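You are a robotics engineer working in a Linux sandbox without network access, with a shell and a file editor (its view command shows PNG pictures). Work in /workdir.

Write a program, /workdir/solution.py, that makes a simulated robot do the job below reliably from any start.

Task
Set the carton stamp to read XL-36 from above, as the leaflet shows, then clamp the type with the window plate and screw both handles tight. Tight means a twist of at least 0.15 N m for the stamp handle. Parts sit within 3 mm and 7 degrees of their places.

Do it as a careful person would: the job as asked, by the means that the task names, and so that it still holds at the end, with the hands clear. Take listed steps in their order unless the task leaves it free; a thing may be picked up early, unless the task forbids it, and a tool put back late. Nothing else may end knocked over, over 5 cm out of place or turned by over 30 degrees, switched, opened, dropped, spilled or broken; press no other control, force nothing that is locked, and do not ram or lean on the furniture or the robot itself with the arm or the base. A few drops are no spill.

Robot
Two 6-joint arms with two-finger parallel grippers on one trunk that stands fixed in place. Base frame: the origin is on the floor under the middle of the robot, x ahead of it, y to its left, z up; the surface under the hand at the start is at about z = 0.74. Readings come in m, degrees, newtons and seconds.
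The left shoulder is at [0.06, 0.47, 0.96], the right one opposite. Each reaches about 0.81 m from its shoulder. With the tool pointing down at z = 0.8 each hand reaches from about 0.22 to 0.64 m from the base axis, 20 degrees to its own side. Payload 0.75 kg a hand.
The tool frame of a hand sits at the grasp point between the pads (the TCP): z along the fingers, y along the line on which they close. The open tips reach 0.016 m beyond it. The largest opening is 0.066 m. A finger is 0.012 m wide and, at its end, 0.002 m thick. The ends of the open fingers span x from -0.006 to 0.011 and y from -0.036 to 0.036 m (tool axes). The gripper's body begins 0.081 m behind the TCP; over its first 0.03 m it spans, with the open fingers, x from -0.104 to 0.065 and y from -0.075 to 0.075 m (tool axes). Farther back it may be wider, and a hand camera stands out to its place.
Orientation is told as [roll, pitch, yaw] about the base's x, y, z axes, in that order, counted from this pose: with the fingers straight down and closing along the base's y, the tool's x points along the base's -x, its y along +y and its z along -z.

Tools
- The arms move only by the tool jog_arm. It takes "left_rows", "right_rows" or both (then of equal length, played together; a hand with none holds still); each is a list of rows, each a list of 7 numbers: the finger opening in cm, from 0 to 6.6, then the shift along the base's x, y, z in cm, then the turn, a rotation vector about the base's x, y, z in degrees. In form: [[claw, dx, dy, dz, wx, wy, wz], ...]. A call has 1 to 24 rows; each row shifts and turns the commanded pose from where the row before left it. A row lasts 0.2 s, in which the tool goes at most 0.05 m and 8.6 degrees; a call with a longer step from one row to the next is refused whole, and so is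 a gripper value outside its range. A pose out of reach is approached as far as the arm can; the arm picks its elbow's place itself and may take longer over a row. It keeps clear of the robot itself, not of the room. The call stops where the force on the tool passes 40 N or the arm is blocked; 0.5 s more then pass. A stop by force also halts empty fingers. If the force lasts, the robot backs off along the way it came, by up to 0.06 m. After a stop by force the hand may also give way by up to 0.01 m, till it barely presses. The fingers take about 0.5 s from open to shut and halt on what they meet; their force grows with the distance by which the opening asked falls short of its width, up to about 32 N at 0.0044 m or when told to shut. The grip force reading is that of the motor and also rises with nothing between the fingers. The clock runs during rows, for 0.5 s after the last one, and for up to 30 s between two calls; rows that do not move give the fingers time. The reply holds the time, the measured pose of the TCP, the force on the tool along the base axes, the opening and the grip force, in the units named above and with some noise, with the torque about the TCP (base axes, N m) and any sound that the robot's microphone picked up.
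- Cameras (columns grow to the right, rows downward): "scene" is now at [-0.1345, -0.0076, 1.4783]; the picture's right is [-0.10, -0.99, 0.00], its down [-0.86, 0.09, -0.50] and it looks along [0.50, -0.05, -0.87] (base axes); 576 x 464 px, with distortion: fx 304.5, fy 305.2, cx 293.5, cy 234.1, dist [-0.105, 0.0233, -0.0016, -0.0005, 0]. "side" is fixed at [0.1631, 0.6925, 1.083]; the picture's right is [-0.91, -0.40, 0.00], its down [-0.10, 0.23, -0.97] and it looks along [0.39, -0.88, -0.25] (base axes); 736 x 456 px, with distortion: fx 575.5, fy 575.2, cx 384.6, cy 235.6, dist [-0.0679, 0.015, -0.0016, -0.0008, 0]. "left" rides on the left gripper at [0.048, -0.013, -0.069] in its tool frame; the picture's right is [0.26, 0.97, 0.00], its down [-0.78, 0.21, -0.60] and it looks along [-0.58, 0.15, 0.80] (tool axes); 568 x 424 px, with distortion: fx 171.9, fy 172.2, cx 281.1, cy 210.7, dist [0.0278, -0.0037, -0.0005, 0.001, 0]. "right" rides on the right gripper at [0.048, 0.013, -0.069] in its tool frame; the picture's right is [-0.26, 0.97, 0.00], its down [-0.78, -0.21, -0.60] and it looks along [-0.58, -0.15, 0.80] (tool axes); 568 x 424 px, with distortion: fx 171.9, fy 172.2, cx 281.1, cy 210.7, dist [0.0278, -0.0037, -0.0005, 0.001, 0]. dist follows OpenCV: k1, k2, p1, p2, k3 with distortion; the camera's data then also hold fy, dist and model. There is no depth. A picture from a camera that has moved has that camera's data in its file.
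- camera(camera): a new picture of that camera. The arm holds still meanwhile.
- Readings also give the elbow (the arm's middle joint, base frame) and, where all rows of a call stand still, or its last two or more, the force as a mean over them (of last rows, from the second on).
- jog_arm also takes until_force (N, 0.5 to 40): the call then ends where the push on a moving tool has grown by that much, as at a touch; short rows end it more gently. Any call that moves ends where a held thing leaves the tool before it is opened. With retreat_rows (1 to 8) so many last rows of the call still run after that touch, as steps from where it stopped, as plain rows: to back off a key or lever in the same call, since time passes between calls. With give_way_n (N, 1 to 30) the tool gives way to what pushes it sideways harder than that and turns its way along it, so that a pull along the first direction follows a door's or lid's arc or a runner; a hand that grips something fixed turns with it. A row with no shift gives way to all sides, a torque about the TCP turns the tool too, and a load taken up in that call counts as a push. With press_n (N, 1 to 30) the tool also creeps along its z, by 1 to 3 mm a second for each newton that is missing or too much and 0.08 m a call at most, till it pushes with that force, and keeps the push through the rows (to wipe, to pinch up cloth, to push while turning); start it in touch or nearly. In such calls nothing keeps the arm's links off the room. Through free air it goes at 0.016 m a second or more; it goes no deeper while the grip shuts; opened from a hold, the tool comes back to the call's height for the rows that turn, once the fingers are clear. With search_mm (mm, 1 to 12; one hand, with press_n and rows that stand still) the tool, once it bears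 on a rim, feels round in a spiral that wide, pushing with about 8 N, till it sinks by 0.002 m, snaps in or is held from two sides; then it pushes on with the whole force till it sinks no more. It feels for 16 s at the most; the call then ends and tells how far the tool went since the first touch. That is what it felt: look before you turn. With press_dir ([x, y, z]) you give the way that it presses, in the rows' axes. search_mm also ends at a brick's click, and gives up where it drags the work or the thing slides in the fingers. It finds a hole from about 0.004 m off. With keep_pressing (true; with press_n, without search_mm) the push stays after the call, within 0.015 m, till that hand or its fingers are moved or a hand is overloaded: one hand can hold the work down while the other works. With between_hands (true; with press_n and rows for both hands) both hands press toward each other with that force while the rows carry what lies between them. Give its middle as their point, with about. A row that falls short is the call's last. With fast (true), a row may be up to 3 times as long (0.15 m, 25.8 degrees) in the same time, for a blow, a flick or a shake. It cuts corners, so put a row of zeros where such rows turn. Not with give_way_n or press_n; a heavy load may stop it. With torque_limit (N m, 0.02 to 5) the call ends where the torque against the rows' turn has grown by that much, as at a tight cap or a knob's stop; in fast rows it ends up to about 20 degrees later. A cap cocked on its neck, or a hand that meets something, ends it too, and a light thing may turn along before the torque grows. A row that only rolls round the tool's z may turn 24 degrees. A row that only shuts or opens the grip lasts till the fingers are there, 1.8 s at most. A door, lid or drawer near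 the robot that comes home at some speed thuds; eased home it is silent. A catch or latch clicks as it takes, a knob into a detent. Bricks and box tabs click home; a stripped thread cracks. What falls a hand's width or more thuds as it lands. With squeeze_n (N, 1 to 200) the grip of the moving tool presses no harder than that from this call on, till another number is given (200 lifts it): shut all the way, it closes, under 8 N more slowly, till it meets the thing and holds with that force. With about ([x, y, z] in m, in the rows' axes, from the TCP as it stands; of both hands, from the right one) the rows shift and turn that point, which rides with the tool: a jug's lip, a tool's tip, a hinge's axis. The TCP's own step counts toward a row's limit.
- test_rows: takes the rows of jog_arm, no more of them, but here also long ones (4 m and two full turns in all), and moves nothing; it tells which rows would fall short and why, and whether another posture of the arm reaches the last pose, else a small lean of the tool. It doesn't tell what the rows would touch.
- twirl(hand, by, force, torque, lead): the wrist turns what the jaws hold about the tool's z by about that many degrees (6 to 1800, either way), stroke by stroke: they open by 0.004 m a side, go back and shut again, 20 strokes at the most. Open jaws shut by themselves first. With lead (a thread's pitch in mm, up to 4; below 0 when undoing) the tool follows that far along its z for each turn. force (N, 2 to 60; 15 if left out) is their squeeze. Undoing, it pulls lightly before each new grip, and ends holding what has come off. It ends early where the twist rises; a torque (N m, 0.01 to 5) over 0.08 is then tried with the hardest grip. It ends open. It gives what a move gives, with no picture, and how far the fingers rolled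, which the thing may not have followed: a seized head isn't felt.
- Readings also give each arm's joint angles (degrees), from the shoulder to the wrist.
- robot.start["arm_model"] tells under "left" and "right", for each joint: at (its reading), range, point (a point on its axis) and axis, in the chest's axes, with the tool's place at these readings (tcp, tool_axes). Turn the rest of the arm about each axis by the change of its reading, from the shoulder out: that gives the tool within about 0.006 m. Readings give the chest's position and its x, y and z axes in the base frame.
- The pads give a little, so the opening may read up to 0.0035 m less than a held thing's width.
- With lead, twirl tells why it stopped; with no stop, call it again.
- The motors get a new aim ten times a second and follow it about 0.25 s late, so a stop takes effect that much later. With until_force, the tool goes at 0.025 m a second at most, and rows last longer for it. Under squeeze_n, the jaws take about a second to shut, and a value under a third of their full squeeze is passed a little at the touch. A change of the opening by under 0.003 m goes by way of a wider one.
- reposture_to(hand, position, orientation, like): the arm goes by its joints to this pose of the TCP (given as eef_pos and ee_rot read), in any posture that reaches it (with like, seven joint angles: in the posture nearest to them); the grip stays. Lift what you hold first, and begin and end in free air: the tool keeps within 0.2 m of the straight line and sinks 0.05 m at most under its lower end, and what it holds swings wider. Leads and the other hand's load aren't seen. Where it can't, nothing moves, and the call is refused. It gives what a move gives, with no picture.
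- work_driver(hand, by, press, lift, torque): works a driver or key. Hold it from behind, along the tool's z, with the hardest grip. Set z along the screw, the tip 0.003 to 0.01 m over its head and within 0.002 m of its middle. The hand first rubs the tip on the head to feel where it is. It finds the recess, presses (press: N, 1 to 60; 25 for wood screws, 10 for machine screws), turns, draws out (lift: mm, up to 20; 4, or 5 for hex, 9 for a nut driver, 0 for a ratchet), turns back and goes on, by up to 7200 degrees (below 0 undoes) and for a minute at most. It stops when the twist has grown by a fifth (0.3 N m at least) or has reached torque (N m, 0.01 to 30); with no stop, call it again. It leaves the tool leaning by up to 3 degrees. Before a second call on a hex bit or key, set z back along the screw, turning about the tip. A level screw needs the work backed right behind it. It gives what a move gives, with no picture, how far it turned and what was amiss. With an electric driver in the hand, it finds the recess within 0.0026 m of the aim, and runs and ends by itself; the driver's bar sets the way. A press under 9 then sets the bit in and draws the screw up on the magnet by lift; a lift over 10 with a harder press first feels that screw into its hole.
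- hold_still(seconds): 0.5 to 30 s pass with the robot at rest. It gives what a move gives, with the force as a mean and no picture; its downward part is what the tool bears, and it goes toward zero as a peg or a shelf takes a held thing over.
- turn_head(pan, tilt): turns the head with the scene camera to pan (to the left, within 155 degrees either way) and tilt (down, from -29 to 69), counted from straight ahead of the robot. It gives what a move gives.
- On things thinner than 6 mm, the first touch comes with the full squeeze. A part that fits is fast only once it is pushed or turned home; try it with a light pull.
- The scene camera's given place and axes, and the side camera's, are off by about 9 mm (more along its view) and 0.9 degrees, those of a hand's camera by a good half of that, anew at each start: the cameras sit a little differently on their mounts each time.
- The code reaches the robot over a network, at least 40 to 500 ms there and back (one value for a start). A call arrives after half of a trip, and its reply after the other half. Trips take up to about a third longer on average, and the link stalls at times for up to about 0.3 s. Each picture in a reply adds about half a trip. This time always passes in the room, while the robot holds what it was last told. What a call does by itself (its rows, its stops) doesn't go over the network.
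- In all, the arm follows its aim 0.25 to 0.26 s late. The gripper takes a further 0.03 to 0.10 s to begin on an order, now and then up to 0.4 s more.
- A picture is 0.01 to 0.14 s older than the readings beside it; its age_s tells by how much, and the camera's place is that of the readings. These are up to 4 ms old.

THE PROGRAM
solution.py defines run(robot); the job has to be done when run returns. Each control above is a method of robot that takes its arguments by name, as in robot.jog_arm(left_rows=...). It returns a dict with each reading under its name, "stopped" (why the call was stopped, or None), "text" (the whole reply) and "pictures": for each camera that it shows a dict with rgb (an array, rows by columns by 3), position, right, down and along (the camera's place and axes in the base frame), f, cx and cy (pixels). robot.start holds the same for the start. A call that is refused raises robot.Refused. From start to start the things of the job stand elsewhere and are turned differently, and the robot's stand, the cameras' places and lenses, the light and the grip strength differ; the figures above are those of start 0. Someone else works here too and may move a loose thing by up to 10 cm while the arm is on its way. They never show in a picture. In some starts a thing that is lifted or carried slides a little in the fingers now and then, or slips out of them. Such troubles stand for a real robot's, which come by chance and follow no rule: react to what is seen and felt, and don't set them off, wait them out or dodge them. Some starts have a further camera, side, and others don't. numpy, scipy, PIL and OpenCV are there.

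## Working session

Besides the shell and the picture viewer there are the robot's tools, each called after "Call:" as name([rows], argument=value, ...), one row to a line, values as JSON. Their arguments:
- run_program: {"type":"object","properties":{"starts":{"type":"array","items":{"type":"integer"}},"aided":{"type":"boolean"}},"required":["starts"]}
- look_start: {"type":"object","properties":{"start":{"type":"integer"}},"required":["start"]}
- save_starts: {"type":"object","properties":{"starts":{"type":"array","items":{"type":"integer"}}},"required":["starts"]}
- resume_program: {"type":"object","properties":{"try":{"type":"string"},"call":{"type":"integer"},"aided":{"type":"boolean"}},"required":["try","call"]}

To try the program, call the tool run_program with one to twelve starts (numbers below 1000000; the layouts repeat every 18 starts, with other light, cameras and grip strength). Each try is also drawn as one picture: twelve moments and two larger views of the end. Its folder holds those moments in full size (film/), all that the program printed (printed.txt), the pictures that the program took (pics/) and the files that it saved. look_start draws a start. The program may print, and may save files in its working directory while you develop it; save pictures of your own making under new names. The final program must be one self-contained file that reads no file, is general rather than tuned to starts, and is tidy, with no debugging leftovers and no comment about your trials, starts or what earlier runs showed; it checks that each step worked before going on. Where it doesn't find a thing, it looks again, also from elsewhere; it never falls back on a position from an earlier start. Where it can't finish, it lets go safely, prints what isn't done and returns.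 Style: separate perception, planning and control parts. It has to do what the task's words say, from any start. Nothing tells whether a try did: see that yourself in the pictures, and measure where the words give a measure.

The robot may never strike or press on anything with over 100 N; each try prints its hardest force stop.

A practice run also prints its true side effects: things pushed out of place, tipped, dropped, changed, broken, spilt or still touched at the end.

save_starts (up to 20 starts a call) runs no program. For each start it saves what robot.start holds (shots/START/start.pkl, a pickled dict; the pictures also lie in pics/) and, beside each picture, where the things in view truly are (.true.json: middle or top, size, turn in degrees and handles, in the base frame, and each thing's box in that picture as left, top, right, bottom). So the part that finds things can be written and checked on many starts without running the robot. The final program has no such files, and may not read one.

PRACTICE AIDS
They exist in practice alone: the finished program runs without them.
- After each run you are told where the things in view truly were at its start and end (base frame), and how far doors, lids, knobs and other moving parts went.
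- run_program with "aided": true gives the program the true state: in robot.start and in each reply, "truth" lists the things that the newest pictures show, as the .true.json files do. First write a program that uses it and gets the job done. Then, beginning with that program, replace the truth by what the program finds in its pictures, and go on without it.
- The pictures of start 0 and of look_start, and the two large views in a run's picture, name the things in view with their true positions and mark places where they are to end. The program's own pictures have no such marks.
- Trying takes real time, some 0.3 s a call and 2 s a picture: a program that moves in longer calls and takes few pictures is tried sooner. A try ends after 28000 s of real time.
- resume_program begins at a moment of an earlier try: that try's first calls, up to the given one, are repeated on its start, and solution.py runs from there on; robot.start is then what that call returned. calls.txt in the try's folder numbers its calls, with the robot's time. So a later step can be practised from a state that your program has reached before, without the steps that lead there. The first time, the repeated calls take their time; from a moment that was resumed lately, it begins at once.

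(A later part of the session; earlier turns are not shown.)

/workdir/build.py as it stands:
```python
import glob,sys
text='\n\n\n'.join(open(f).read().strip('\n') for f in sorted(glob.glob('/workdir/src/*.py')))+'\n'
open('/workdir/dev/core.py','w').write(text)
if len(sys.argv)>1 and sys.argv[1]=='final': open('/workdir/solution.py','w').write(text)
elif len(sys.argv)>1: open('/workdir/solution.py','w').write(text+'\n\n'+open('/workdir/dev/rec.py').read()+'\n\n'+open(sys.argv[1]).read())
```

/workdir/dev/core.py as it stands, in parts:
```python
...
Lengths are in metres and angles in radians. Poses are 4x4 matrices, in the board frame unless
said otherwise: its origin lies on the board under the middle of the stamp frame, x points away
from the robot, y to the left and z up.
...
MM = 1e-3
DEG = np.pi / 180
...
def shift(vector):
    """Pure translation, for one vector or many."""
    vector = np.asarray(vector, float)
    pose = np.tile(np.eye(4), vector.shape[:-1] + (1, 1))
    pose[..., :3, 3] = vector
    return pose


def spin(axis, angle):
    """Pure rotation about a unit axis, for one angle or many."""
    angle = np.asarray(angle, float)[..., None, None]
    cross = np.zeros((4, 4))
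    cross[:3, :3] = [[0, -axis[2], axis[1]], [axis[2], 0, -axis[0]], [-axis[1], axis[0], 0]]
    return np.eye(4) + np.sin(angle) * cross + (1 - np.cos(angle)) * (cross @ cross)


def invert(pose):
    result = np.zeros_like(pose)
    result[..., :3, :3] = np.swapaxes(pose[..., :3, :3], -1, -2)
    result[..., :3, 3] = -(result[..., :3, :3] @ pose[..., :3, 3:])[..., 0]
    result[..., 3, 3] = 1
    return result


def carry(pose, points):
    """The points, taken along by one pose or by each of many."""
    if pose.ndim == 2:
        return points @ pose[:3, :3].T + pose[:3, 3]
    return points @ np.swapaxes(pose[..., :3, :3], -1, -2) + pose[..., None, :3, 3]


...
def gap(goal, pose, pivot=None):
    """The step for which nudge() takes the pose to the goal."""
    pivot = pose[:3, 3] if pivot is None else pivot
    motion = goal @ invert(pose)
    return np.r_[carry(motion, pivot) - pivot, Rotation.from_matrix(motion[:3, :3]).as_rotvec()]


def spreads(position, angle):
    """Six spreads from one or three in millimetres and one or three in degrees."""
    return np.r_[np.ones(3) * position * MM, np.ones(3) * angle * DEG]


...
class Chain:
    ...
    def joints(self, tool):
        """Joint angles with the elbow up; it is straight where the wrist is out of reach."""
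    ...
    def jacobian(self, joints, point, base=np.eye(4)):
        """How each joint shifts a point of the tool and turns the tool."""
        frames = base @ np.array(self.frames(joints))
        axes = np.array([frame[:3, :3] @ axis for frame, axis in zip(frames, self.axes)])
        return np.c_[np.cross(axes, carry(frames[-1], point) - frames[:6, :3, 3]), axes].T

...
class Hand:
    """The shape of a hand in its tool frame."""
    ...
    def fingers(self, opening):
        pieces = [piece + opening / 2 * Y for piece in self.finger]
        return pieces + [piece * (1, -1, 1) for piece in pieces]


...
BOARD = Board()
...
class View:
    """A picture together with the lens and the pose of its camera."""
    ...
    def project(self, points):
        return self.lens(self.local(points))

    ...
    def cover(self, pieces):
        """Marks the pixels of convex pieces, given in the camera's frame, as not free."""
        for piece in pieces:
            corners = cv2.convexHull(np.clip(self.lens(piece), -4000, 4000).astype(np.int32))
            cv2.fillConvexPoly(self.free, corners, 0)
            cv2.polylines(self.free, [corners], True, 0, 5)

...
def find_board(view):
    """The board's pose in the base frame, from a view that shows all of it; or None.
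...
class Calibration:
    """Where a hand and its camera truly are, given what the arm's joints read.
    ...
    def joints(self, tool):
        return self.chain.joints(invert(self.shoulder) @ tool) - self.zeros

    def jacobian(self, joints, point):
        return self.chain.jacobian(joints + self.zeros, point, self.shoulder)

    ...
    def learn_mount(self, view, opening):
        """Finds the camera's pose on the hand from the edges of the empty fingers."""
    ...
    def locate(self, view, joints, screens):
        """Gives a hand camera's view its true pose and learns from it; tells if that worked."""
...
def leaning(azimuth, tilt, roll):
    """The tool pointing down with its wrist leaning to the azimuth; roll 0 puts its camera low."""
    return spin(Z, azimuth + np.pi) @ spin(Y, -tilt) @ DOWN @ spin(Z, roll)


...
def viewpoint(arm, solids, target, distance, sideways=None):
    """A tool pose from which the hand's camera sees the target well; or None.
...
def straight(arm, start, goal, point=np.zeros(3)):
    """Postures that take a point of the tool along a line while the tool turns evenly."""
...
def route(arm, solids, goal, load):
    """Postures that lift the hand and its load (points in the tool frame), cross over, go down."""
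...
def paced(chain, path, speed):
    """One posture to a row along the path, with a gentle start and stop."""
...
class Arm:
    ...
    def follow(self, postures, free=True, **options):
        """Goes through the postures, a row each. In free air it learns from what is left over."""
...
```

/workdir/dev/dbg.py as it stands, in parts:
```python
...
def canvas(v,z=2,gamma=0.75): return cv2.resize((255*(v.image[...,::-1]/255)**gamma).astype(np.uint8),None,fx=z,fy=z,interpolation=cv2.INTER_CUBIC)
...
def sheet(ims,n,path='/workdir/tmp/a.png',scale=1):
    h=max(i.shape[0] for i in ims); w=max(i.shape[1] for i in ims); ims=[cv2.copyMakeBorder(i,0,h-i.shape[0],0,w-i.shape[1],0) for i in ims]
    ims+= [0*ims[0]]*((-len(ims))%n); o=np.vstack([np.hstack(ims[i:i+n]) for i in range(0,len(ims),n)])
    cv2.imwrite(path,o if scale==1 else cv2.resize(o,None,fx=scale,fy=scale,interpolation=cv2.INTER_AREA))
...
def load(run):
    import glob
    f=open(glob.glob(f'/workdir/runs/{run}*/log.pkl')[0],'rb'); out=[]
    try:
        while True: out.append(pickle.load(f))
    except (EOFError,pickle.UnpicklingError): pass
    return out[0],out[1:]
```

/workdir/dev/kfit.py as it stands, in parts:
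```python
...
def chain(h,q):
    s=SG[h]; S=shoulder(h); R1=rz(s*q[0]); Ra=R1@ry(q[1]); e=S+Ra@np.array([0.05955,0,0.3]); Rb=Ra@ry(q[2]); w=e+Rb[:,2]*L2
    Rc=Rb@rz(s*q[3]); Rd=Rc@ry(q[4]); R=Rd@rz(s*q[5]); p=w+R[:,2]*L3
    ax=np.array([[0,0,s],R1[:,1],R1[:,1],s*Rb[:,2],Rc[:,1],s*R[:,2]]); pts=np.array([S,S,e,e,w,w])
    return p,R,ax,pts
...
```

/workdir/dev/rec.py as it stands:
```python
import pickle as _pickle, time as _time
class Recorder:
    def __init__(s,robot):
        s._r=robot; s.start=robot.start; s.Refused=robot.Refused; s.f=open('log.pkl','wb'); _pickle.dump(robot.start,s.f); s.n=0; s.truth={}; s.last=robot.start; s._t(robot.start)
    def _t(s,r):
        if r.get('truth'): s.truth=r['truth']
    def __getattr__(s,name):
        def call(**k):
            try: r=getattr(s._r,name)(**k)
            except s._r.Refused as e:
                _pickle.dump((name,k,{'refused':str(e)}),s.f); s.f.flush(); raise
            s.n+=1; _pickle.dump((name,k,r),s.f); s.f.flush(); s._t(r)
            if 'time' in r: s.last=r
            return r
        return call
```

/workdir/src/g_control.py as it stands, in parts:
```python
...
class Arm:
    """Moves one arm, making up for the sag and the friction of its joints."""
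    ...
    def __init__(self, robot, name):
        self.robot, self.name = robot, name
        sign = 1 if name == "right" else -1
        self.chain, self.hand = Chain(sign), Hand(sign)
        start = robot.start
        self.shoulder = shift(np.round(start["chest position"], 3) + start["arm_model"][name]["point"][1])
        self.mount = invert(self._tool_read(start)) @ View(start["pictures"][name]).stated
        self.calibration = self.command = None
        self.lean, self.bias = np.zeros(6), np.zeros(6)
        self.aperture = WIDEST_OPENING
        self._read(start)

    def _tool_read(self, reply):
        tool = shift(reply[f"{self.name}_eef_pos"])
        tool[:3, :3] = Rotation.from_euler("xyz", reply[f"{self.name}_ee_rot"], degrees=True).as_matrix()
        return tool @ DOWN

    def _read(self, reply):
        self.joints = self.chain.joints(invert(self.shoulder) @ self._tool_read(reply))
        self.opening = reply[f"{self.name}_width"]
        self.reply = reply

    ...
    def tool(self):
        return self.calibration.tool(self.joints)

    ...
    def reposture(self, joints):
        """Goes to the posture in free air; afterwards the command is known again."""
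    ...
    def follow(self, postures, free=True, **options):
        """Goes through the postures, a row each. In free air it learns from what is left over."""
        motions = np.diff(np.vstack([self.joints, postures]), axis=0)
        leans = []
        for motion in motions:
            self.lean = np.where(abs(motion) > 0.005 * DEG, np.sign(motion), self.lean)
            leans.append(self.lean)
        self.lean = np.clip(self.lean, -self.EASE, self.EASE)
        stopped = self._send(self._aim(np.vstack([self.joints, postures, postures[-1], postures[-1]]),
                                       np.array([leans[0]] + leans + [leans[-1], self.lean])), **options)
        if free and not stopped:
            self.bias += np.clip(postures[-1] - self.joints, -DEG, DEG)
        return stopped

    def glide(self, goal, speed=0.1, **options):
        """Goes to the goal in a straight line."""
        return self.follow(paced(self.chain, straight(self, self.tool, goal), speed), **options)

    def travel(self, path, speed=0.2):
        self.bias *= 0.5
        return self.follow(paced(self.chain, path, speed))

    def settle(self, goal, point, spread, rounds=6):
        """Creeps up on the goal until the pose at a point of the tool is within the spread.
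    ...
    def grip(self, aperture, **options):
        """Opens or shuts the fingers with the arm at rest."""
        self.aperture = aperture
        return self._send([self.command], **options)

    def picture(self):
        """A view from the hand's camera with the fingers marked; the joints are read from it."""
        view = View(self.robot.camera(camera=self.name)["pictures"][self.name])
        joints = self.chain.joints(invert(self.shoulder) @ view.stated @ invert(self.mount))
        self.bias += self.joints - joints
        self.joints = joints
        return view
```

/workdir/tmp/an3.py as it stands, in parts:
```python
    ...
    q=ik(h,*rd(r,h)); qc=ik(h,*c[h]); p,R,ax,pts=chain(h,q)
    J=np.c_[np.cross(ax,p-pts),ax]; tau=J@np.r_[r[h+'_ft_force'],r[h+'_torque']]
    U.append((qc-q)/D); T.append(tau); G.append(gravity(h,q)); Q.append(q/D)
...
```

```bash
cd /workdir && python - <<'E'
import re
s=open('src/g_control.py').read()
s=s.replace('''        self.joints = self.chain.joints(invert(self.shoulder) @ self._tool_read(reply))
        self.opening''','''        joints = np.delete(reply[f"{self.name}_joint angles"], 2) * DEG
        miss = reply[f"{self.name}_eef_pos"] - (self.shoulder @ self.chain.tool(joints))[:3, 3]
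        self.joints = joints + np.linalg.pinv(self.chain.jacobian(joints, np.zeros(3))[:3], 0.05) @ miss
        self.opening''')
s=s.replace('''            self.bias += np.clip(postures[-1] - self.joints, -DEG, DEG)
''','''            self.bias = np.clip(self.bias + 0.7 * (postures[-1] - self.joints), -DEG, DEG)
''')
s=s.replace('''        joints = self.chain.joints(invert(self.shoulder) @ view.stated @ invert(self.mount))
        self.bias += self.joints - joints
        self.joints = joints
        return view''','''        tool = invert(self.shoulder) @ view.stated @ invert(self.mount)
        miss = gap(tool, self.chain.tool(self.joints))
        self.joints = self.joints + np.linalg.pinv(self.chain.jacobian(self.joints, np.zeros(3)), 0.02) @ miss
        return view''')
open('src/g_control.py','w').write(s)
E
cat > dev/aid.py <<'E'
np.set_printoptions(precision=2,suppress=True,linewidth=200)
NONE=np.zeros((0,3)); PARK=np.array([5,-10,105,0,85,5])*DEG
WID={'x':22,'l':18,'dash':12.7,'three':18.9,'six':20.3}
class Rig:
    def __init__(s,robot,looks=(((0,0,0),.26),((-.06,-.15,0),.18),((0,.05,0),.17),((-.08,0,0),.16))):
        s.robot=robot=Recorder(robot); s.arms={n:Arm(robot,n) for n in('left','right')}
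        for a in s.arms.values(): a.reposture(PARK)
        robot.turn_head(pan=0,tilt=50)
        v=View(robot.camera(camera='scene')['pictures']['scene']); B=find_board(v)
        s.O=np.array([t for t in robot.truth if t['name']=='stamp frame'][0]['centre'])*[1,1,0]+[0,0,.751]
        s.T0=robot.truth; s.views=[]
        s.S=np.concatenate([BOARD.solids,BOARD.surroundings])
        for a in s.arms.values(): a.calibration=Calibration(a.chain,invert(B)@a.shoulder,a.mount)
        a=s.arms['right']
        for tgt,d in looks:
            a.travel(route(a,s.S,viewpoint(a,s.S,np.array(tgt),d),NONE)); s.look(a)
    def look(s,arm,tag=''):
        v=arm.picture(); c=arm.calibration
        if c.seen_mount is None: c.learn_mount(v,arm.opening)
        v.cover([carry(invert(c.mount),p) for p in arm.hand.fingers(arm.opening)])
        before=c.tool(arm.joints)@c.mount; ok=c.locate(v,arm.joints,())
        s.views.append(dict(tag=tag,n=s.robot.n,pose=v.pose,tool=arm.tool,opening=arm.opening,mount=c.mount,ok=ok,O=s.O)); _pickle.dump(s.views,open('views.pkl','wb'))
        s.d=gap(v.pose,before)/spreads(1,1); return v
    def truth(s,name,T=None):
        return [(np.round((np.array(t['centre'])-s.O)/MM),t['yaw'],t.get('tilt',0)) for t in (T or s.robot.truth) if name in t['name']]
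    def st(s,a,tag,G=None,pt=np.zeros(3)):
        r=a.reply; print(f"{tag:10s} n{s.robot.n} t{r['time']:.0f}",'p',carry(a.tool,pt)/MM,'' if G is None else gap(a.tool,G,carry(G,pt))/spreads(1,1),'F',r[a.name+'_ft_force'],'T',r[a.name+'_torque'],'w%.1f'%(a.opening/MM),r[a.name+'_finger_force'],r['stopped'] or '',{k:v for k,v in r.items() if 'sound' in k or 'heard' in k} or '')
PAD=np.array([4,0,10])*MM
E
cat > dev/x3.py <<'E'
exec(open('/workdir/dev/aid.py').read())
def run(robot):
    R=Rig(robot); a=R.arms['right']; robot=R.robot
    for nm in ('letter x','dash','handle'):
        p,yaw,_=R.truth(nm,R.T0)[0]; print(nm,p,yaw)
        a.travel(route(a,R.S,viewpoint(a,R.S,p*MM+.016*Z,.125),NONE)); R.look(a,nm); print(R.d)
    p,yaw,_=R.truth('dash',R.T0)[0]
    P=shift(p*MM*[1,1,0])@spin(Z,yaw*DEG+np.pi)
    G=shift([2*MM,0,27*MM])@leaning(0,32*DEG,np.pi)@shift(-PAD)
    a.aperture=.046
    a.travel(route(a,R.S,shift(.04*Z)@P@G,NONE)); R.look(a,'hover'); R.st(a,'hover',shift(.04*Z)@P@G,PAD)
    a.glide(P@G,.06); R.st(a,'down',P@G,PAD); a.settle(P@G,PAD,spreads(.8,1.5),3); R.st(a,'settled',P@G,PAD); R.look(a,'before grip')
    a.grip(0); R.st(a,'grip',P@G,PAD); R.look(a,'gripped'); H=invert(a.tool)@P; H[1,3]=0
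    a.glide(shift(.06*Z)@P@G); R.st(a,'lift'); R.look(a,'lifted'); print(R.truth('dash'))
    Q=spin(Z,-90*DEG); foot=H[:3,3]
    for dx in (0,1,-1.5,2.5):
        T=shift([dx*MM,0,.035])@Q@invert(H); a.glide(shift(.02*Z)@T); a.glide(T); R.look(a,'over')
        T=shift([dx*MM,0,.021])@Q@invert(H); a.glide(T,.03); R.st(a,'rim',T,foot)
        for k in range(3):
            if a.settle(T,foot,spreads((.5,1,1.5),1),1): break
            R.st(a,' corr',T,foot)
        R.look(a,'rim'); print(R.truth('dash'),R.d)
        for z in (15,9,2):
            T=shift([dx*MM,0,z*MM])@Q@invert(H); a.glide(T,.03,free=False); R.st(a,' z%d'%z,T,foot)
        R.look(a,'in'); print(R.truth('dash'))
E
python build.py dev/x3.py
```

```text
(no output)
```

Call:
run_program(starts=[0], aided=true)

```text
start 0: the program crashed; ended at 5 s after 4 calls; force stops 0; side effects: none; picture: runs/013_start0/film.png
truly, at the start (base frame, m): letter x type middle [0.446, 0.059, 0.767], turned 155.0 degrees; letter l type middle [0.637, 0.067, 0.767], turned -38.0 degrees; dash type middle [0.459, -0.103, 0.767], turned 97.0 degrees; figure three type middle [0.389, 0.217, 0.767], turned 41.0 degrees; figure six type middle [0.519, 0.259, 0.756], turned 48.0 degrees; window plate middle [0.64, -0.09, 0.763], turned -90.0 degrees; stamp handle middle [0.525, -0.284, 0.764], turned -86.0 degrees; stamp handle middle [0.493, -0.22, 0.775], turned 104.0 degrees; figure two type middle [0.455, 0.12, 0.767], turned -90.0 degrees; figure four type middle [0.535, 0.12, 0.767], turned -90.0 degrees; stamp frame middle [0.52, -0.02, 0.775], turned -90.0 degrees; letter m type middle [0.615, 0.12, 0.767], turned -90.0 degrees; stamp board middle [0.54, -0.02, 0.75], turned -90.0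 degrees
truly, at the end (base frame, m): letter x type middle [0.446, 0.059, 0.767], turned 155.0 degrees; letter l type middle [0.637, 0.067, 0.767], turned -38.0 degrees; dash type middle [0.459, -0.103, 0.767], turned 97.0 degrees; figure three type middle [0.389, 0.217, 0.767], turned 41.0 degrees; figure six type middle [0.519, 0.259, 0.756], turned 48.0 degrees; window plate middle [0.64, -0.09, 0.763], turned -90.0 degrees; stamp handle middle [0.525, -0.284, 0.764], turned -86.0 degrees; stamp handle middle [0.493, -0.22, 0.775], turned 104.0 degrees; figure two type middle [0.455, 0.12, 0.767], turned -90.0 degrees
Traceback (most recent call last):
  File "solution.py", line 912, in run
    R=Rig(robot); a=R.arms['right']; robot=R.robot
  File "<string>", line 10, in __init__
IndexError: list index out of range
```

```bash
cd /workdir && python - <<'E'
import sys; sys.path.insert(0,'dev')
from dbg import *
st,log=load('013')
print(type(st['truth']), str(st['truth'])[:700])
for n,k,r in log: print(n, str(r.get('truth'))[:300], len(r.get('truth') or []))
print(log[-1][2].keys())
E
```

```text
<class 'list'> [{'name': 'letter x type', 'centre': [0.446, 0.059, 0.767], 'size': [0.022, 0.032, 0.032], 'yaw': 155.0, 'tilt': 0, 'foot_top_z': [0.751, 0.783]}, {'name': 'letter l type', 'centre': [0.637, 0.067, 0.767], 'size': [0.018, 0.032, 0.032], 'yaw': -38.0, 'tilt': 0, 'foot_top_z': [0.751, 0.783]}, {'name': 'dash type', 'centre': [0.459, -0.103, 0.767], 'size': [0.013, 0.032, 0.032], 'yaw': 97.0, 'tilt': 0, 'foot_top_z': [0.751, 0.783]}, {'name': 'figure three type', 'centre': [0.389, 0.217, 0.767], 'size': [0.019, 0.032, 0.032], 'yaw': 41.0, 'tilt': 0, 'foot_top_z': [0.751, 0.783]}, {'name': 'figure six type', 'centre': [0.519, 0.259, 0.756], 'size': [0.02, 0.032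, 0.032], 'yaw': 48.0, 'tilt': 0, '
reposture_to [{'name': 'letter x type', 'centre': [0.446, 0.059, 0.767], 'size': [0.022, 0.032, 0.032], 'yaw': 155.0, 'tilt': 0, 'foot_top_z': [0.751, 0.783]}, {'name': 'letter l type', 'centre': [0.637, 0.067, 0.767], 'size': [0.018, 0.032, 0.032], 'yaw': -38.0, 'tilt': 0, 'foot_top_z': [0.751, 0.783]}, {'name' 12
reposture_to [{'name': 'letter x type', 'centre': [0.446, 0.059, 0.767], 'size': [0.022, 0.032, 0.032], 'yaw': 155.0, 'tilt': 0, 'foot_top_z': [0.751, 0.783]}, {'name': 'letter l type', 'centre': [0.637, 0.067, 0.767], 'size': [0.018, 0.032, 0.032], 'yaw': -38.0, 'tilt': 0, 'foot_top_z': [0.751, 0.783]}, {'name' 9
turn_head [{'name': 'letter x type', 'centre': [0.446, 0.059, 0.767], 'size': [0.022, 0.032, 0.032], 'yaw': 155.0, 'tilt': 0, 'foot_top_z': [0.751, 0.783]}, {'name': 'letter l type', 'centre': [0.637, 0.067, 0.767], 'size': [0.018, 0.032, 0.032], 'yaw': -38.0, 'tilt': 0, 'foot_top_z': [0.751, 0.783]}, {'name' 9
camera [{'name': 'letter x type', 'centre': [0.446, 0.059, 0.767], 'size': [0.022, 0.032, 0.032], 'yaw': 155.0, 'tilt': 0, 'foot_top_z': [0.751, 0.783]}, {'name': 'letter l type', 'centre': [0.637, 0.067, 0.767], 'size': [0.018, 0.032, 0.032], 'yaw': -38.0, 'tilt': 0, 'foot_top_z': [0.751, 0.783]}, {'name' 9
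dict_keys(['stopped', 'text', 'taken', 'truth', 'pictures'])
```

```bash
cd /workdir && python - <<'E'
import sys; sys.path.insert(0,'dev')
from dbg import *
st,log=load('013')
print([t['name'] for t in st['truth']]); print([t['name'] for t in log[-1][2]['truth']])
v=View(log[-1][2]['pictures']['scene']); sheet([canvas(v,1.5)],1)
E
sed -i "s/s.O=np.array(\[t for t in robot.truth if/s.O=np.array([t for t in robot.start['truth'] if/; s/s.T0=robot.truth;/s.T0=robot.start['truth'];/" dev/aid.py
```

```text
['letter x type', 'letter l type', 'dash type', 'figure three type', 'figure six type', 'window plate', 'stamp handle', 'stamp handle', 'figure two type', 'figure four type', 'stamp frame', 'letter m type', 'stamp board']
['letter x type', 'letter l type', 'dash type', 'figure three type', 'figure six type', 'window plate', 'stamp handle', 'stamp handle', 'figure two type']
```

View /workdir/tmp/a.png

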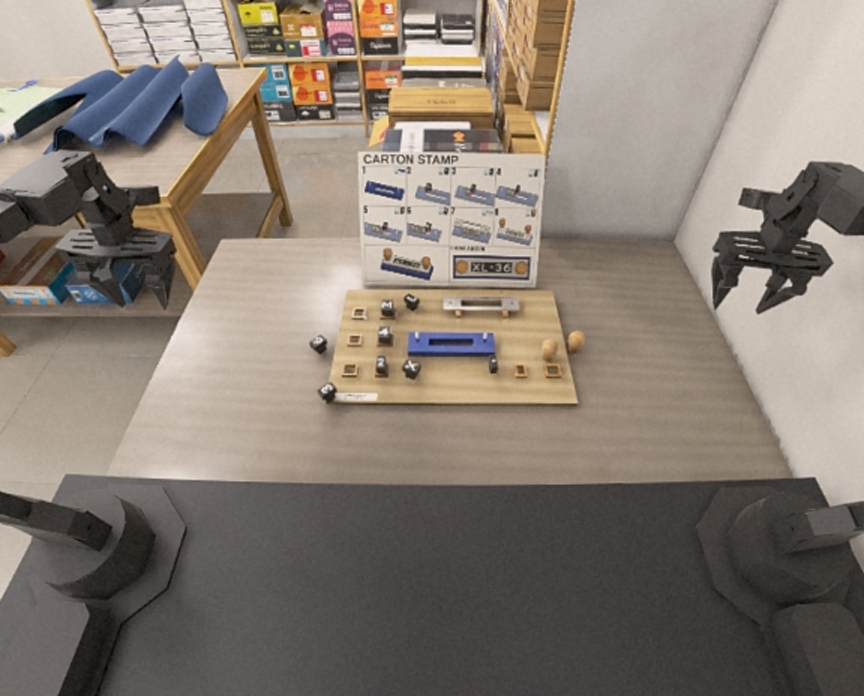

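Call:
run_program(starts=[0], aided=true)

```text
start 0: the program ran to its end; ended at 93 s after 73 calls; force stops 0; side effects: type dash is still touched; picture: runs/014_start0/film.png
truly, at the start (base frame, m): letter x type middle [0.446, 0.059, 0.767], turned 155.0 degrees; letter l type middle [0.637, 0.067, 0.767], turned -38.0 degrees; dash type middle [0.459, -0.103, 0.767], turned 97.0 degrees; figure three type middle [0.389, 0.217, 0.767], turned 41.0 degrees; figure six type middle [0.519, 0.259, 0.756], turned 48.0 degrees; window plate middle [0.64, -0.09, 0.763], turned -90.0 degrees; stamp handle middle [0.525, -0.284, 0.764], turned -86.0 degrees; stamp handle middle [0.493, -0.22, 0.775], turned 104.0 degrees; figure two type middle [0.455, 0.12, 0.767], turned -90.0 degrees; figure four type middle [0.535, 0.12, 0.767], turned -90.0 degrees; stamp frame middle [0.52, -0.02, 0.775], turned -90.0 degrees; letter m type middle [0.615, 0.12, 0.767], turned -90.0 degrees; stamp board middle [0.54, -0.02, 0.75], turned -90.0 degrees
truly, at the end (base frame, m): letter x type middle [0.446, 0.059, 0.767], turned 155.0 degrees; letter l type middle [0.637, 0.067, 0.767], turned -38.0 degrees; dash type middle [0.527, -0.019, 0.785], turned 90.0 degrees; figure three type middle [0.389, 0.217, 0.767], turned 41.0 degrees; figure six type middle [0.519, 0.259, 0.756], turned 48.0 degrees; window plate middle [0.64, -0.09, 0.763], turned -90.0 degrees; stamp handle middle [0.525, -0.284, 0.764], turned -86.0 degrees; stamp handle middle [0.493, -0.22, 0.775], turned 104.0 degrees; stamp frame middle [0.52, -0.02, 0.775], turned -90.0 degrees; stamp board middle [0.54, -0.02, 0.75], turned -90.0 degrees; figure four type middle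 [0.535, 0.12, 0.767], turned -90.0 degrees; figure two type middle [0.455, 0.12, 0.767], turned -90.0 degrees; letter m type middle [0.615, 0.12, 0.767], turned -90.0 degrees; stamp leaflet middle [0.818, -0.02, 0.873], turned -91.0 degrees
 
 z2        n40 t52 p [0.23 0.9  3.67] [ 0.23  0.9   1.67  0.06 -0.25 -0.05] F [-12.5, -9.5, 1.9] T [0.09, -0.16, -0.1] w30.7 32.3  
[(array([ 0., -1., 20.]), 89.0, 0)]
rim        n45 t58 p [ 0.86 -0.83 20.07] [-0.14 -0.83 -0.93 -0.05 -0.13 -0.21] F [-6.3, -4.1, 1.5] T [-0.02, -0.23, -0.1] w30.7 32.6  
[(array([ 1., -2., 36.]), 89.0, 0)] [ 0.28 -0.01 -0.07  0.04  0.01 -0.07]
 z15       n47 t59 p [ 0.86  0.57 16.31] [-0.14  0.57  1.31  0.17  0.07 -0.06] F [-13.7, -8.7, 2.4] T [0.0, -0.24, -0.06] w30.7 32.0  
 z9        n48 t61 p [ 0.24  3.   11.56] [-0.76  3.    2.56  0.48 -0.08  0.24] F [-14.0, -10.6, 2.6] T [0.13, -0.1, -0.12] w30.7 32.1  
 z2        n49 t63 p [0.13 0.7  1.68] [-0.87  0.7  -0.32 -0.01 -0.26  0.5 ] F [-4.0, -1.9, 2.4] T [-0.14, 0.07, 0.1] w30.7 31.8  
[(array([ 0., -1., 18.]), 90.0, 0)]
rim        n54 t69 p [-2.5  -0.93 19.09] [-1.   -0.93 -1.91 -0.26  0.21 -0.05] F [-11.3, -8.8, 1.3] T [0.12, -0.13, -0.1] w30.7 32.3  
 corr      n55 t70 p [-0.76  1.29 22.14] [ 0.74  1.29  1.14  0.63  0.08 -0.15] F [1.7, 1.6, 1.5] T [-0.2, 0.11, 0.11] w30.7 31.9  
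 corr      n56 t72 p [-2.21 -0.15 20.03] [-0.71 -0.15 -0.97  0.33  0.26  0.11] F [0.4, 1.3, 0.9] T [0.11, 0.0, -0.07] w30.7 31.7  
[(array([-2., -2., 36.]), 90.0, 1)] [ 0.29  0.13 -0.18  0.02  0.03 -0.05]
 z15       n59 t75 p [ 0.99 -0.48 16.07] [ 2.49 -0.48  1.07 -0.06 -0.17 -0.26] F [-5.7, -4.6, 2.4] T [0.07, 0.11, 0.02] w30.7 32.1  
 z9        n60 t77 p [-0.29 -1.42  8.78] [ 1.21 -1.42 -0.22 -0.22 -0.21 -0.35] F [6.9, 3.7, 1.1] T [-0.13, 0.14, 0.13] w30.7 32.2  
 z2        n61 t78 p [0.39 1.97 2.89] [ 1.89  1.97  0.89  0.26 -0.63 -0.2 ] F [2.3, 2.4, -0.1] T [-0.06, -0.08, 0.0] w30.7 32.7  
[(array([ 0.,  0., 19.]), 89.0, 0)]
rim        n66 t84 p [ 2.74 -0.2  18.78] [ 0.24 -0.2  -2.22 -0.    0.22 -0.01] F [6.6, 5.4, -0.2] T [-0.19, 0.09, 0.16] w30.7 31.9  
 corr      n67 t86 p [ 2.06 -0.26 18.57] [-0.44 -0.26 -2.43  0.48  0.62  0.  ] F [4.9, 4.5, -0.6] T [-0.01, -0.24, -0.08] w30.7 32.0  
[(array([ 3., -2., 36.]), 90.0, 1)] [ 0.05  0.04 -0.01 -0.02  0.02 -0.04]
 z15       n70 t89 p [ 4.6  -0.96 17.63] [ 2.1  -0.96  2.63  0.17 -0.23  0.13] F [-1.9, -3.4, 3.9] T [0.01, 0.21, 0.05] w30.7 31.8  
 z9        n71 t91 p [ 5.64  0.87 17.64] [ 3.14  0.87  8.64  0.5  -0.83  0.34] F [-1.8, -2.0, 5.5] T [-0.12, -0.02, 0.09] w30.7 32.3  
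 z2        n72 t93 p [ 7.37  2.73 17.6 ] [ 4.87  2.73 15.6   1.09 -0.92  0.1 ] F [-12.8, -9.1, 9.2] T [0.06, -0.21, -0.09] w30.7 31.7  
[(array([ 7.,  1., 34.]), 90.0, 1)]
```

```bash
cd /workdir && cat runs/014*/printed.txt | sed 's/array//g' | cut -c1-220
```

```text
letter x [-74.  79.  16.] 155.0
[ 0.32  0.34 -0.12 -0.02 -0.02  0.01]
dash [-61. -83.  16.] 97.0
[-0.34 -0.06  0.26  0.04 -0.02  0.03]
handle [   5. -264.   13.] -86.0
[ 0.36  0.07  0.52  0.04  0.02 -0.08]
hover      n20 t26 p [-59.77 -85.15  68.46] [ 0.98 -0.17  1.46 -0.12 -0.02  0.  ] F [-6.5, -3.8, 3.2] T [-0.08, 0.05, 0.11] w45.9 0.0  
down       n21 t28 p [-61.84 -85.6   26.67] [-1.08 -0.62 -0.33 -0.05  0.29  0.02] F [-3.0, -2.2, 2.1] T [0.07, 0.09, -0.05] w45.9 0.0  
settled    n24 t32 p [-61.45 -84.75  27.  ] [-0.69  0.24  0.    0.99  0.16  0.09] F [-2.6, -1.4, 1.8] T [-0.11, 0.08, 0.14] w45.9 0.1  
grip       n26 t34 p [-60.71 -85.3   27.15] [ 0.05 -0.32  0.15  0.96  0.25 -0.22] F [-3.0, -1.6, 1.7] T [0.08, 0.13, 0.01] w30.7 32.3  
lift       n28 t36 p [-57.4  -94.33  93.54]  F [1.1, 1.3, -5.2] T [0.11, -0.01, -0.06] w30.7 31.8  
[(([-59., -85.,  76.]), 96.0, 1)]
rim        n33 t42 p [ 0.03  1.62 21.49] [ 0.03  1.62  0.49  0.19 -0.19  0.31] F [3.4, 1.8, 2.2] T [-0.2, 0.1, 0.12] w30.7 31.8  
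 corr      n34 t44 p [-0.62 -1.02 19.9 ] [-0.62 -1.02 -1.1  -0.52  0.27 -0.01] F [-7.0, -6.7, 1.1] T [0.12, -0.06, -0.06] w30.7 31.7  
 corr      n35 t45 p [-0.83  0.3  20.7 ] [-0.83  0.3  -0.3  -0.09  0.25  0.21] F [-9.1, -6.0, 3.1] T [-0.16, 0.04, 0.11] w30.7 32.1  
[(([ 0., -2., 37.]), 89.0, 1)] [ 0.38 -0.16 -0.04  0.05  0.02 -0.08]
 z15       n38 t48 p [ 0.51  0.73 14.46] [ 0.51  0.73 -0.54  0.21 -0.11 -0.19] F [4.9, 3.1, 2.4] T [-0.15, 0.14, 0.13] w30.7 32.5  
 z9        n39 t50 p [ 0.34  5.19 14.08] [ 0.34  5.19  5.08  0.53 -0.64 -0.24] F [-14.9, -11.1, 4.0] T [0.15, -0.13, -0.08] w30.7 31.8  
 z2        n40 t52 p [0.23 0.9  3.67] [ 0.23  0.9   1.67  0.06 -0.25 -0.05] F [-12.5, -9.5, 1.9] T [0.09, -0.16, -0.1] w30.7 32.3  
[(([ 0., -1., 20.]), 89.0, 0)]
rim        n45 t58 p [ 0.86 -0.83 20.07] [-0.14 -0.83 -0.93 -0.05 -0.13 -0.21] F [-6.3, -4.1, 1.5] T [-0.02, -0.23, -0.1] w30.7 32.6  
[(([ 1., -2., 36.]), 89.0, 0)] [ 0.28 -0.01 -0.07  0.04  0.01 -0.07]
 z15       n47 t59 p [ 0.86  0.57 16.31] [-0.14  0.57  1.31  0.17  0.07 -0.06] F [-13.7, -8.7, 2.4] T [0.0, -0.24, -0.06] w30.7 32.0  
 z9        n48 t61 p [ 0.24  3.   11.56] [-0.76  3.    2.56  0.48 -0.08  0.24] F [-14.0, -10.6, 2.6] T [0.13, -0.1, -0.12] w30.7 32.1  
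 z2        n49 t63 p [0.13 0.7  1.68] [-0.87  0.7  -0.32 -0.01 -0.26  0.5 ] F [-4.0, -1.9, 2.4] T [-0.14, 0.07, 0.1] w30.7 31.8  
[(([ 0., -1., 18.]), 90.0, 0)]
rim        n54 t69 p [-2.5  -0.93 19.09] [-1.   -0.93 -1.91 -0.26  0.21 -0.05] F [-11.3, -8.8, 1.3] T [0.12, -0.13, -0.1] w30.7 32.3  
 corr      n55 t70 p [-0.76  1.29 22.14] [ 0.74  1.29  1.14  0.63  0.08 -0.15] F [1.7, 1.6, 1.5] T [-0.2, 0.11, 0.11] w30.7 31.9  
 corr      n56 t72 p [-2.21 -0.15 20.03] [-0.71 -0.15 -0.97  0.33  0.26  0.11] F [0.4, 1.3, 0.9] T [0.11, 0.0, -0.07] w30.7 31.7  
[(([-2., -2., 36.]), 90.0, 1)] [ 0.29  0.13 -0.18  0.02  0.03 -0.05]
 z15       n59 t75 p [ 0.99 -0.48 16.07] [ 2.49 -0.48  1.07 -0.06 -0.17 -0.26] F [-5.7, -4.6, 2.4] T [0.07, 0.11, 0.02] w30.7 32.1  
 z9        n60 t77 p [-0.29 -1.42  8.78] [ 1.21 -1.42 -0.22 -0.22 -0.21 -0.35] F [6.9, 3.7, 1.1] T [-0.13, 0.14, 0.13] w30.7 32.2  
 z2        n61 t78 p [0.39 1.97 2.89] [ 1.89  1.97  0.89  0.26 -0.63 -0.2 ] F [2.3, 2.4, -0.1] T [-0.06, -0.08, 0.0] w30.7 32.7  
[(([ 0.,  0., 19.]), 89.0, 0)]
rim        n66 t84 p [ 2.74 -0.2  18.78] [ 0.24 -0.2  -2.22 -0.    0.22 -0.01] F [6.6, 5.4, -0.2] T [-0.19, 0.09, 0.16] w30.7 31.9  
 corr      n67 t86 p [ 2.06 -0.26 18.57] [-0.44 -0.26 -2.43  0.48  0.62  0.  ] F [4.9, 4.5, -0.6] T [-0.01, -0.24, -0.08] w30.7 32.0  
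[(([ 3., -2., 36.]), 90.0, 1)] [ 0.05  0.04 -0.01 -0.02  0.02 -0.04]
 z15       n70 t89 p [ 4.6  -0.96 17.63] [ 2.1  -0.96  2.63  0.17 -0.23  0.13] F [-1.9, -3.4, 3.9] T [0.01, 0.21, 0.05] w30.7 31.8  
 z9        n71 t91 p [ 5.64  0.87 17.64] [ 3.14  0.87  8.64  0.5  -0.83  0.34] F [-1.8, -2.0, 5.5] T [-0.12, -0.02, 0.09] w30.7 32.3  
 z2        n72 t93 p [ 7.37  2.73 17.6 ] [ 4.87  2.73 15.6   1.09 -0.92  0.1 ] F [-12.8, -9.1, 9.2] T [0.06, -0.21, -0.09] w30.7 31.7  
[(([ 7.,  1., 34.]), 90.0, 1)]
```

```bash
cd /workdir && cat >> dev/dbg.py <<'E'
def views(run):
    import glob
    st,log=load(run); out=[]
    for d in pickle.load(open(glob.glob(f'/workdir/runs/{run}*/views.pkl')[0],'rb')):
        log2=[l for l in log if 'refused' not in l[2]]
        n,k,r=log2[d['n']-1]; v=View(r['pictures'][k['camera']]); v.pose=d['pose']; v.d=d; v.truth=r.get('truth'); v.hand=Hand(1 if k['camera']=='right' else -1)
        v.cover([carry(invert(d['mount']),p) for p in v.hand.fingers(d['opening'])]); out.append(v)
    return st,out
def crop(v,p,half=50,z=4,gamma=.75):
    u=v.project(np.array(p)); im=cv2.getRectSubPix(v.image,(2*half,2*half),tuple(u)); return cv2.resize((255*(im[...,::-1]/255)**gamma).astype(np.uint8),None,fx=z,fy=z,interpolation=cv2.INTER_CUBIC)
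E
python - <<'E'
import sys; sys.path.insert(0,'dev')
from dbg import *
st,V=views('014'); print([(i,v.d['tag']) for i,v in enumerate(V)])
sheet([canvas(V[i],1) for i in (4,7,10,12)],2)
E
```

```text
[(0, ''), (1, ''), (2, ''), (3, ''), (4, 'letter x'), (5, 'dash'), (6, 'handle'), (7, 'hover'), (8, 'before grip'), (9, 'gripped'), (10, 'lifted'), (11, 'over'), (12, 'rim'), (13, 'in'), (14, 'over'), (15, 'rim'), (16, 'in'), (17, 'over'), (18, 'rim'), (19, 'in'), (20, 'over'), (21, 'rim'), (22, 'in')]
```

View /workdir/tmp/a.png

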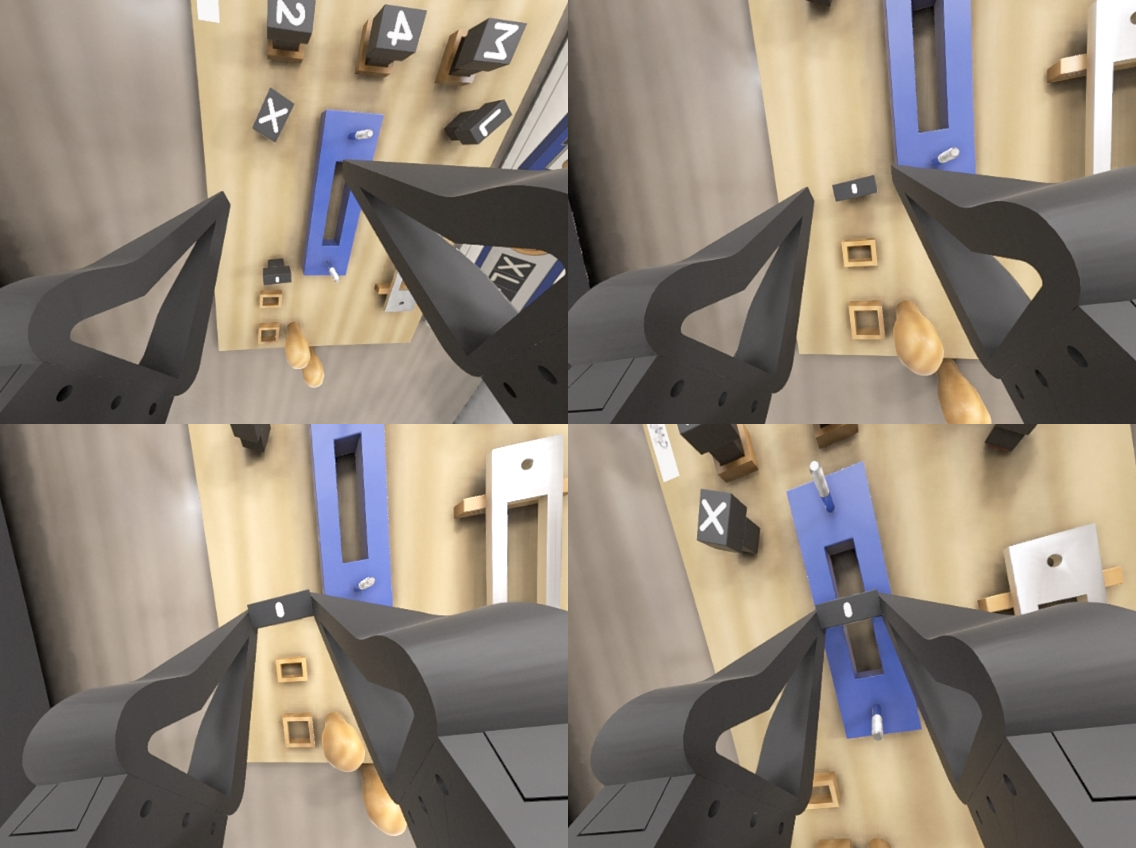

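```bash
cd /workdir && cat > dev/x4.py <<'E'
exec(open('/workdir/dev/aid.py').read())
def run(robot):
    R=Rig(robot); a=R.arms['right']; robot=R.robot
    p,yaw,_=R.truth('handle',R.T0)[1]; P=shift(p*MM*[1,1,0]); az=-140*DEG
    G=lambda az,t=38:shift([0,0,32.5*MM])@leaning(az,t*DEG,np.pi)@shift(-np.array([4,0,7])*MM)
    a.aperture=.046
    a.travel(route(a,R.S,shift(.04*Z)@P@G(-170*DEG),NONE)); R.look(a,'hover')
    a.glide(P@G(-170*DEG),.06); a.settle(P@G(-170*DEG),PAD,spreads(.8,1.5),3); R.st(a,'settled',P@G(-170*DEG),PAD); R.look(a,'before grip')
    a.grip(0); R.st(a,'grip'); H=invert(a.tool)@P; H[1,3]=0; foot=H[:3,3]
    a.glide(shift(.07*Z)@a.tool); R.look(a,'lifted'); print(R.truth('handle'))
    at=lambda z,turn:shift([0,-.07,z*MM])@spin(Z,turn*DEG)@invert(H)
    a.glide(at(70,75)); a.glide(at(54,75)); a.settle(at(54,75),foot,spreads((.6,.6,1.5),1),4); R.st(a,'above',at(54,75),foot); R.look(a,'above'); print(R.truth('handle'))
    for z in (48,44,40):
        a.glide(at(z,75),.03,free=False); R.st(a,'z%d'%z,at(z,75),foot)
    R.look(a,'on'); print(R.truth('handle'))
    for k in range(6):
        z=carry(a.tool,foot)[2]/MM-(3 if k==0 else 0)
        a.follow(paced(a.chain,straight(a,at(z,75),at(z,-15),foot),.1),free=False); R.st(a,'turned',at(z,-15),foot)
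        a.grip(.044); R.look(a,'open'); print(R.truth('handle'))
        a.follow(paced(a.chain,straight(a,at(z,-15),at(z,75),foot),.1)); R.st(a,'back',at(z,75),foot)
        a.grip(0); R.st(a,'shut',at(z,75),foot)
    a.grip(.05); a.glide(shift(.05*Z)@a.tool); R.look(a,'end')
E
python build.py dev/x4.py
```

```text
(no output)
```

Call:
run_program(starts=[0], aided=true)

```text
start 0: the program ran to its end; ended at 211 s after 83 calls; force stops 4, the hardest at 55 N; side effects: none; picture: runs/015_start0/film.png
truly, at the start (base frame, m): letter x type middle [0.446, 0.059, 0.767], turned 155.0 degrees; letter l type middle [0.637, 0.067, 0.767], turned -38.0 degrees; dash type middle [0.459, -0.103, 0.767], turned 97.0 degrees; figure three type middle [0.389, 0.217, 0.767], turned 41.0 degrees; figure six type middle [0.519, 0.259, 0.756], turned 48.0 degrees; window plate middle [0.64, -0.09, 0.763], turned -90.0 degrees; stamp handle middle [0.525, -0.284, 0.764], turned -86.0 degrees; stamp handle middle [0.493, -0.22, 0.775], turned 104.0 degrees; figure two type middle [0.455, 0.12, 0.767], turned -90.0 degrees; figure four type middle [0.535, 0.12, 0.767], turned -90.0 degrees; stamp frame middle [0.52, -0.02, 0.775], turned -90.0 degrees; letter m type middle [0.615, 0.12, 0.767], turned -90.0 degrees; stamp board middle [0.54, -0.02, 0.75], turned -90.0 degrees
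truly, at the end (base frame, m): letter x type middle [0.446, 0.059, 0.767], turned 155.0 degrees; letter l type middle [0.637, 0.067, 0.767], turned -38.0 degrees; dash type middle [0.459, -0.103, 0.767], turned 97.0 degrees; figure three type middle [0.389, 0.217, 0.767], turned 41.0 degrees; figure six type middle [0.519, 0.259, 0.756], turned 48.0 degrees; window plate middle [0.64, -0.09, 0.763], turned -90.0 degrees; stamp handle middle [0.525, -0.284, 0.764], turned -86.0 degrees; stamp handle middle [0.572, -0.427, 0.755], turned -146.0 degrees; figure two type middle [0.455, 0.12, 0.767], turned -90.0 degrees
.0 24.8  
turned     n54 t141 p [-180.11 -379.26   -5.31] [-180.11 -309.26   -7.04  -95.68  -59.81  134.57] F [-2.1, 1.4, 2.8] T [0.13, -0.1, 0.06] w0.0 0.1 stopped in row 5 (right hand): the force on the tool passed its limit at 40 N (the readings are from after the stop); the commanded pose is now the measured one 
[(array([   5., -264.,   13.]), -86.0, 0), (array([  52., -407.,    4.]), -146.0, 78)]
back       n58 t145 p [-221.24 -426.9     3.09] [-221.24 -356.9     1.36  -21.04  -91.05   97.  ] F [1.4, 1.9, 0.4] T [-0.08, -0.12, -0.06] w44.0 0.1 stopped in row 4 (right hand): the force on the tool passed its limit at 40 N (the readings are from after the stop); the commanded pose is now the measured one 
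shut       n59 t147 p [-221.78 -427.44    2.35] [-221.78 -357.44    0.62  -20.99  -90.79   97.14] F [2.2, -1.8, -3.8] T [0.08, 0.01, 0.07] w0.0 24.8  
turned     n61 t151 p [-114.43 -273.55    8.41] [-114.43 -203.55    6.06  -52.04  -11.55   97.08] F [5.6, 1.7, -6.0] T [-0.12, 0.12, 0.06] w0.0 25.0  
[(array([   5., -264.,   13.]), -86.0, 0), (array([  52., -407.,    4.]), -146.0, 78)]
back       n65 t162 p [-119.14 -247.25   12.94] [-119.14 -177.25   10.59   12.47  -54.23   96.42] F [-4.4, 0.1, 0.4] T [-0.08, -0.19, -0.12] w44.0 0.0  
shut       n66 t163 p [-119.55 -246.96   13.27] [-119.55 -176.96   10.92   12.7   -54.27   96.52] F [-4.9, -1.4, 0.6] T [-0.02, -0.17, -0.15] w0.0 24.4  
turned     n68 t173 p [-115.51 -273.54   21.66] [-115.51 -203.54    8.39  -51.95  -11.57   97.07] F [6.0, 2.3, -4.0] T [-0.17, 0.12, 0.05] w0.0 23.8  
[(array([   5., -264.,   13.]), -86.0, 0), (array([  52., -407.,    4.]), -146.0, 78)]
back       n72 t183 p [-120.53 -245.91   26.42] [-120.53 -175.91   13.15   12.69  -53.92   96.26] F [-3.3, -0.8, 0.3] T [-0.11, -0.13, -0.04] w43.7 0.0  
shut       n73 t184 p [-120.9  -245.76   26.64] [-120.9  -175.76   13.37   12.82  -53.97   96.34] F [-4.6, -0.5, 0.5] T [0.02, -0.19, -0.14] w0.0 25.1  
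turned     n75 t194 p [-116.1  -272.88   35.83] [-116.1  -202.88    9.19  -51.73  -11.72   96.74] F [6.3, 1.6, -8.0] T [0.09, -0.17, 0.12] w0.0 25.0  
[(array([   5., -264.,   13.]), -86.0, 0), (array([  52., -407.,    4.]), -146.0, 78)]
back       n79 t204 p [-121.61 -247.48   39.16] [-121.61 -177.48   12.52   12.66  -54.23   96.38] F [1.0, -0.8, 0.6] T [0.05, 0.16, 0.07] w43.7 0.0  
shut       n80 t205 p [-121.36 -247.51   39.06] [-121.36 -177.51   12.42   12.57  -54.25   96.38] F [-1.3, 0.2, -0.5] T [-0.02, -0.06, 0.04] w0.0 25.3
```

```bash
cd /workdir && head -12 runs/015*/printed.txt | sed 's/array//g' | cut -c1-220
```

```text
settled    n17 t29 p [ -24.53 -199.9    30.32] [ 0.65 -0.22  0.18 -0.19  0.4   0.08] F [-3.5, -2.0, 0.5] T [-0.23, -0.13, -0.07] w45.9 0.0  
grip       n19 t30 p [ -33.33 -200.71   35.75]  F [-2.5, -2.3, 0.7] T [0.11, 0.02, 0.2] w30.4 32.4  
[(([   5., -264.,   13.]), -86.0, 0), (([ -28., -201.,   95.]), 104.0, 0)]
above      n28 t60 p [-185.72 -450.64   41.4 ] [-185.72 -380.64  -12.6   -34.15  -25.88  -72.72] F [2.2, 0.9, 3.6] T [-0.09, -0.04, -0.08] w30.4 32.1  
[(([   5., -264.,   13.]), -86.0, 0), (([-185., -435.,   60.]), 107.0, 40)]
z48        n34 t80 p [ -63.19 -229.55   48.43] [ -63.19 -159.55    0.43  -12.74  -12.99  -35.86] F [-5.7, -3.7, 1.8] T [-0.08, 0.04, 0.05] w30.4 31.7  
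z44        n37 t94 p [ -91.13 -215.37   46.65] [ -91.13 -145.37    2.65  -27.95   47.88  -88.91] F [-8.0, -3.4, 0.0] T [-0.01, -0.23, 0.02] w30.4 31.3  
z40        n39 t104 p [ -93.62 -218.82   33.03] [ -93.62 -148.82   -6.97  -29.26   48.94  -89.15] F [-0.9, -0.3, -5.0] T [0.04, -0.05, -0.02] w30.4 31.7  
[(([   5., -264.,   13.]), -86.0, 0), (([ -76., -224.,   48.]), 79.0, 51)]
turned     n42 t114 p [ -63.24 -190.36   37.75] [ -63.24 -120.36    6.89   53.35   29.91  -87.59] F [6.4, 3.7, -6.3] T [0.1, -0.15, -0.07] w30.4 31.9  
[(([   5., -264.,   13.]), -86.0, 0), (([ -35., -331.,    4.]), -86.0, 78)]
back       n46 t124 p [ -90.22 -217.39   34.62] [ -90.22 -147.39    3.76  -27.86   48.15  -89.04] F [-8.7, -4.0, 0.7] T [0.16, -0.14, -0.1] w44.3 0.0  
```

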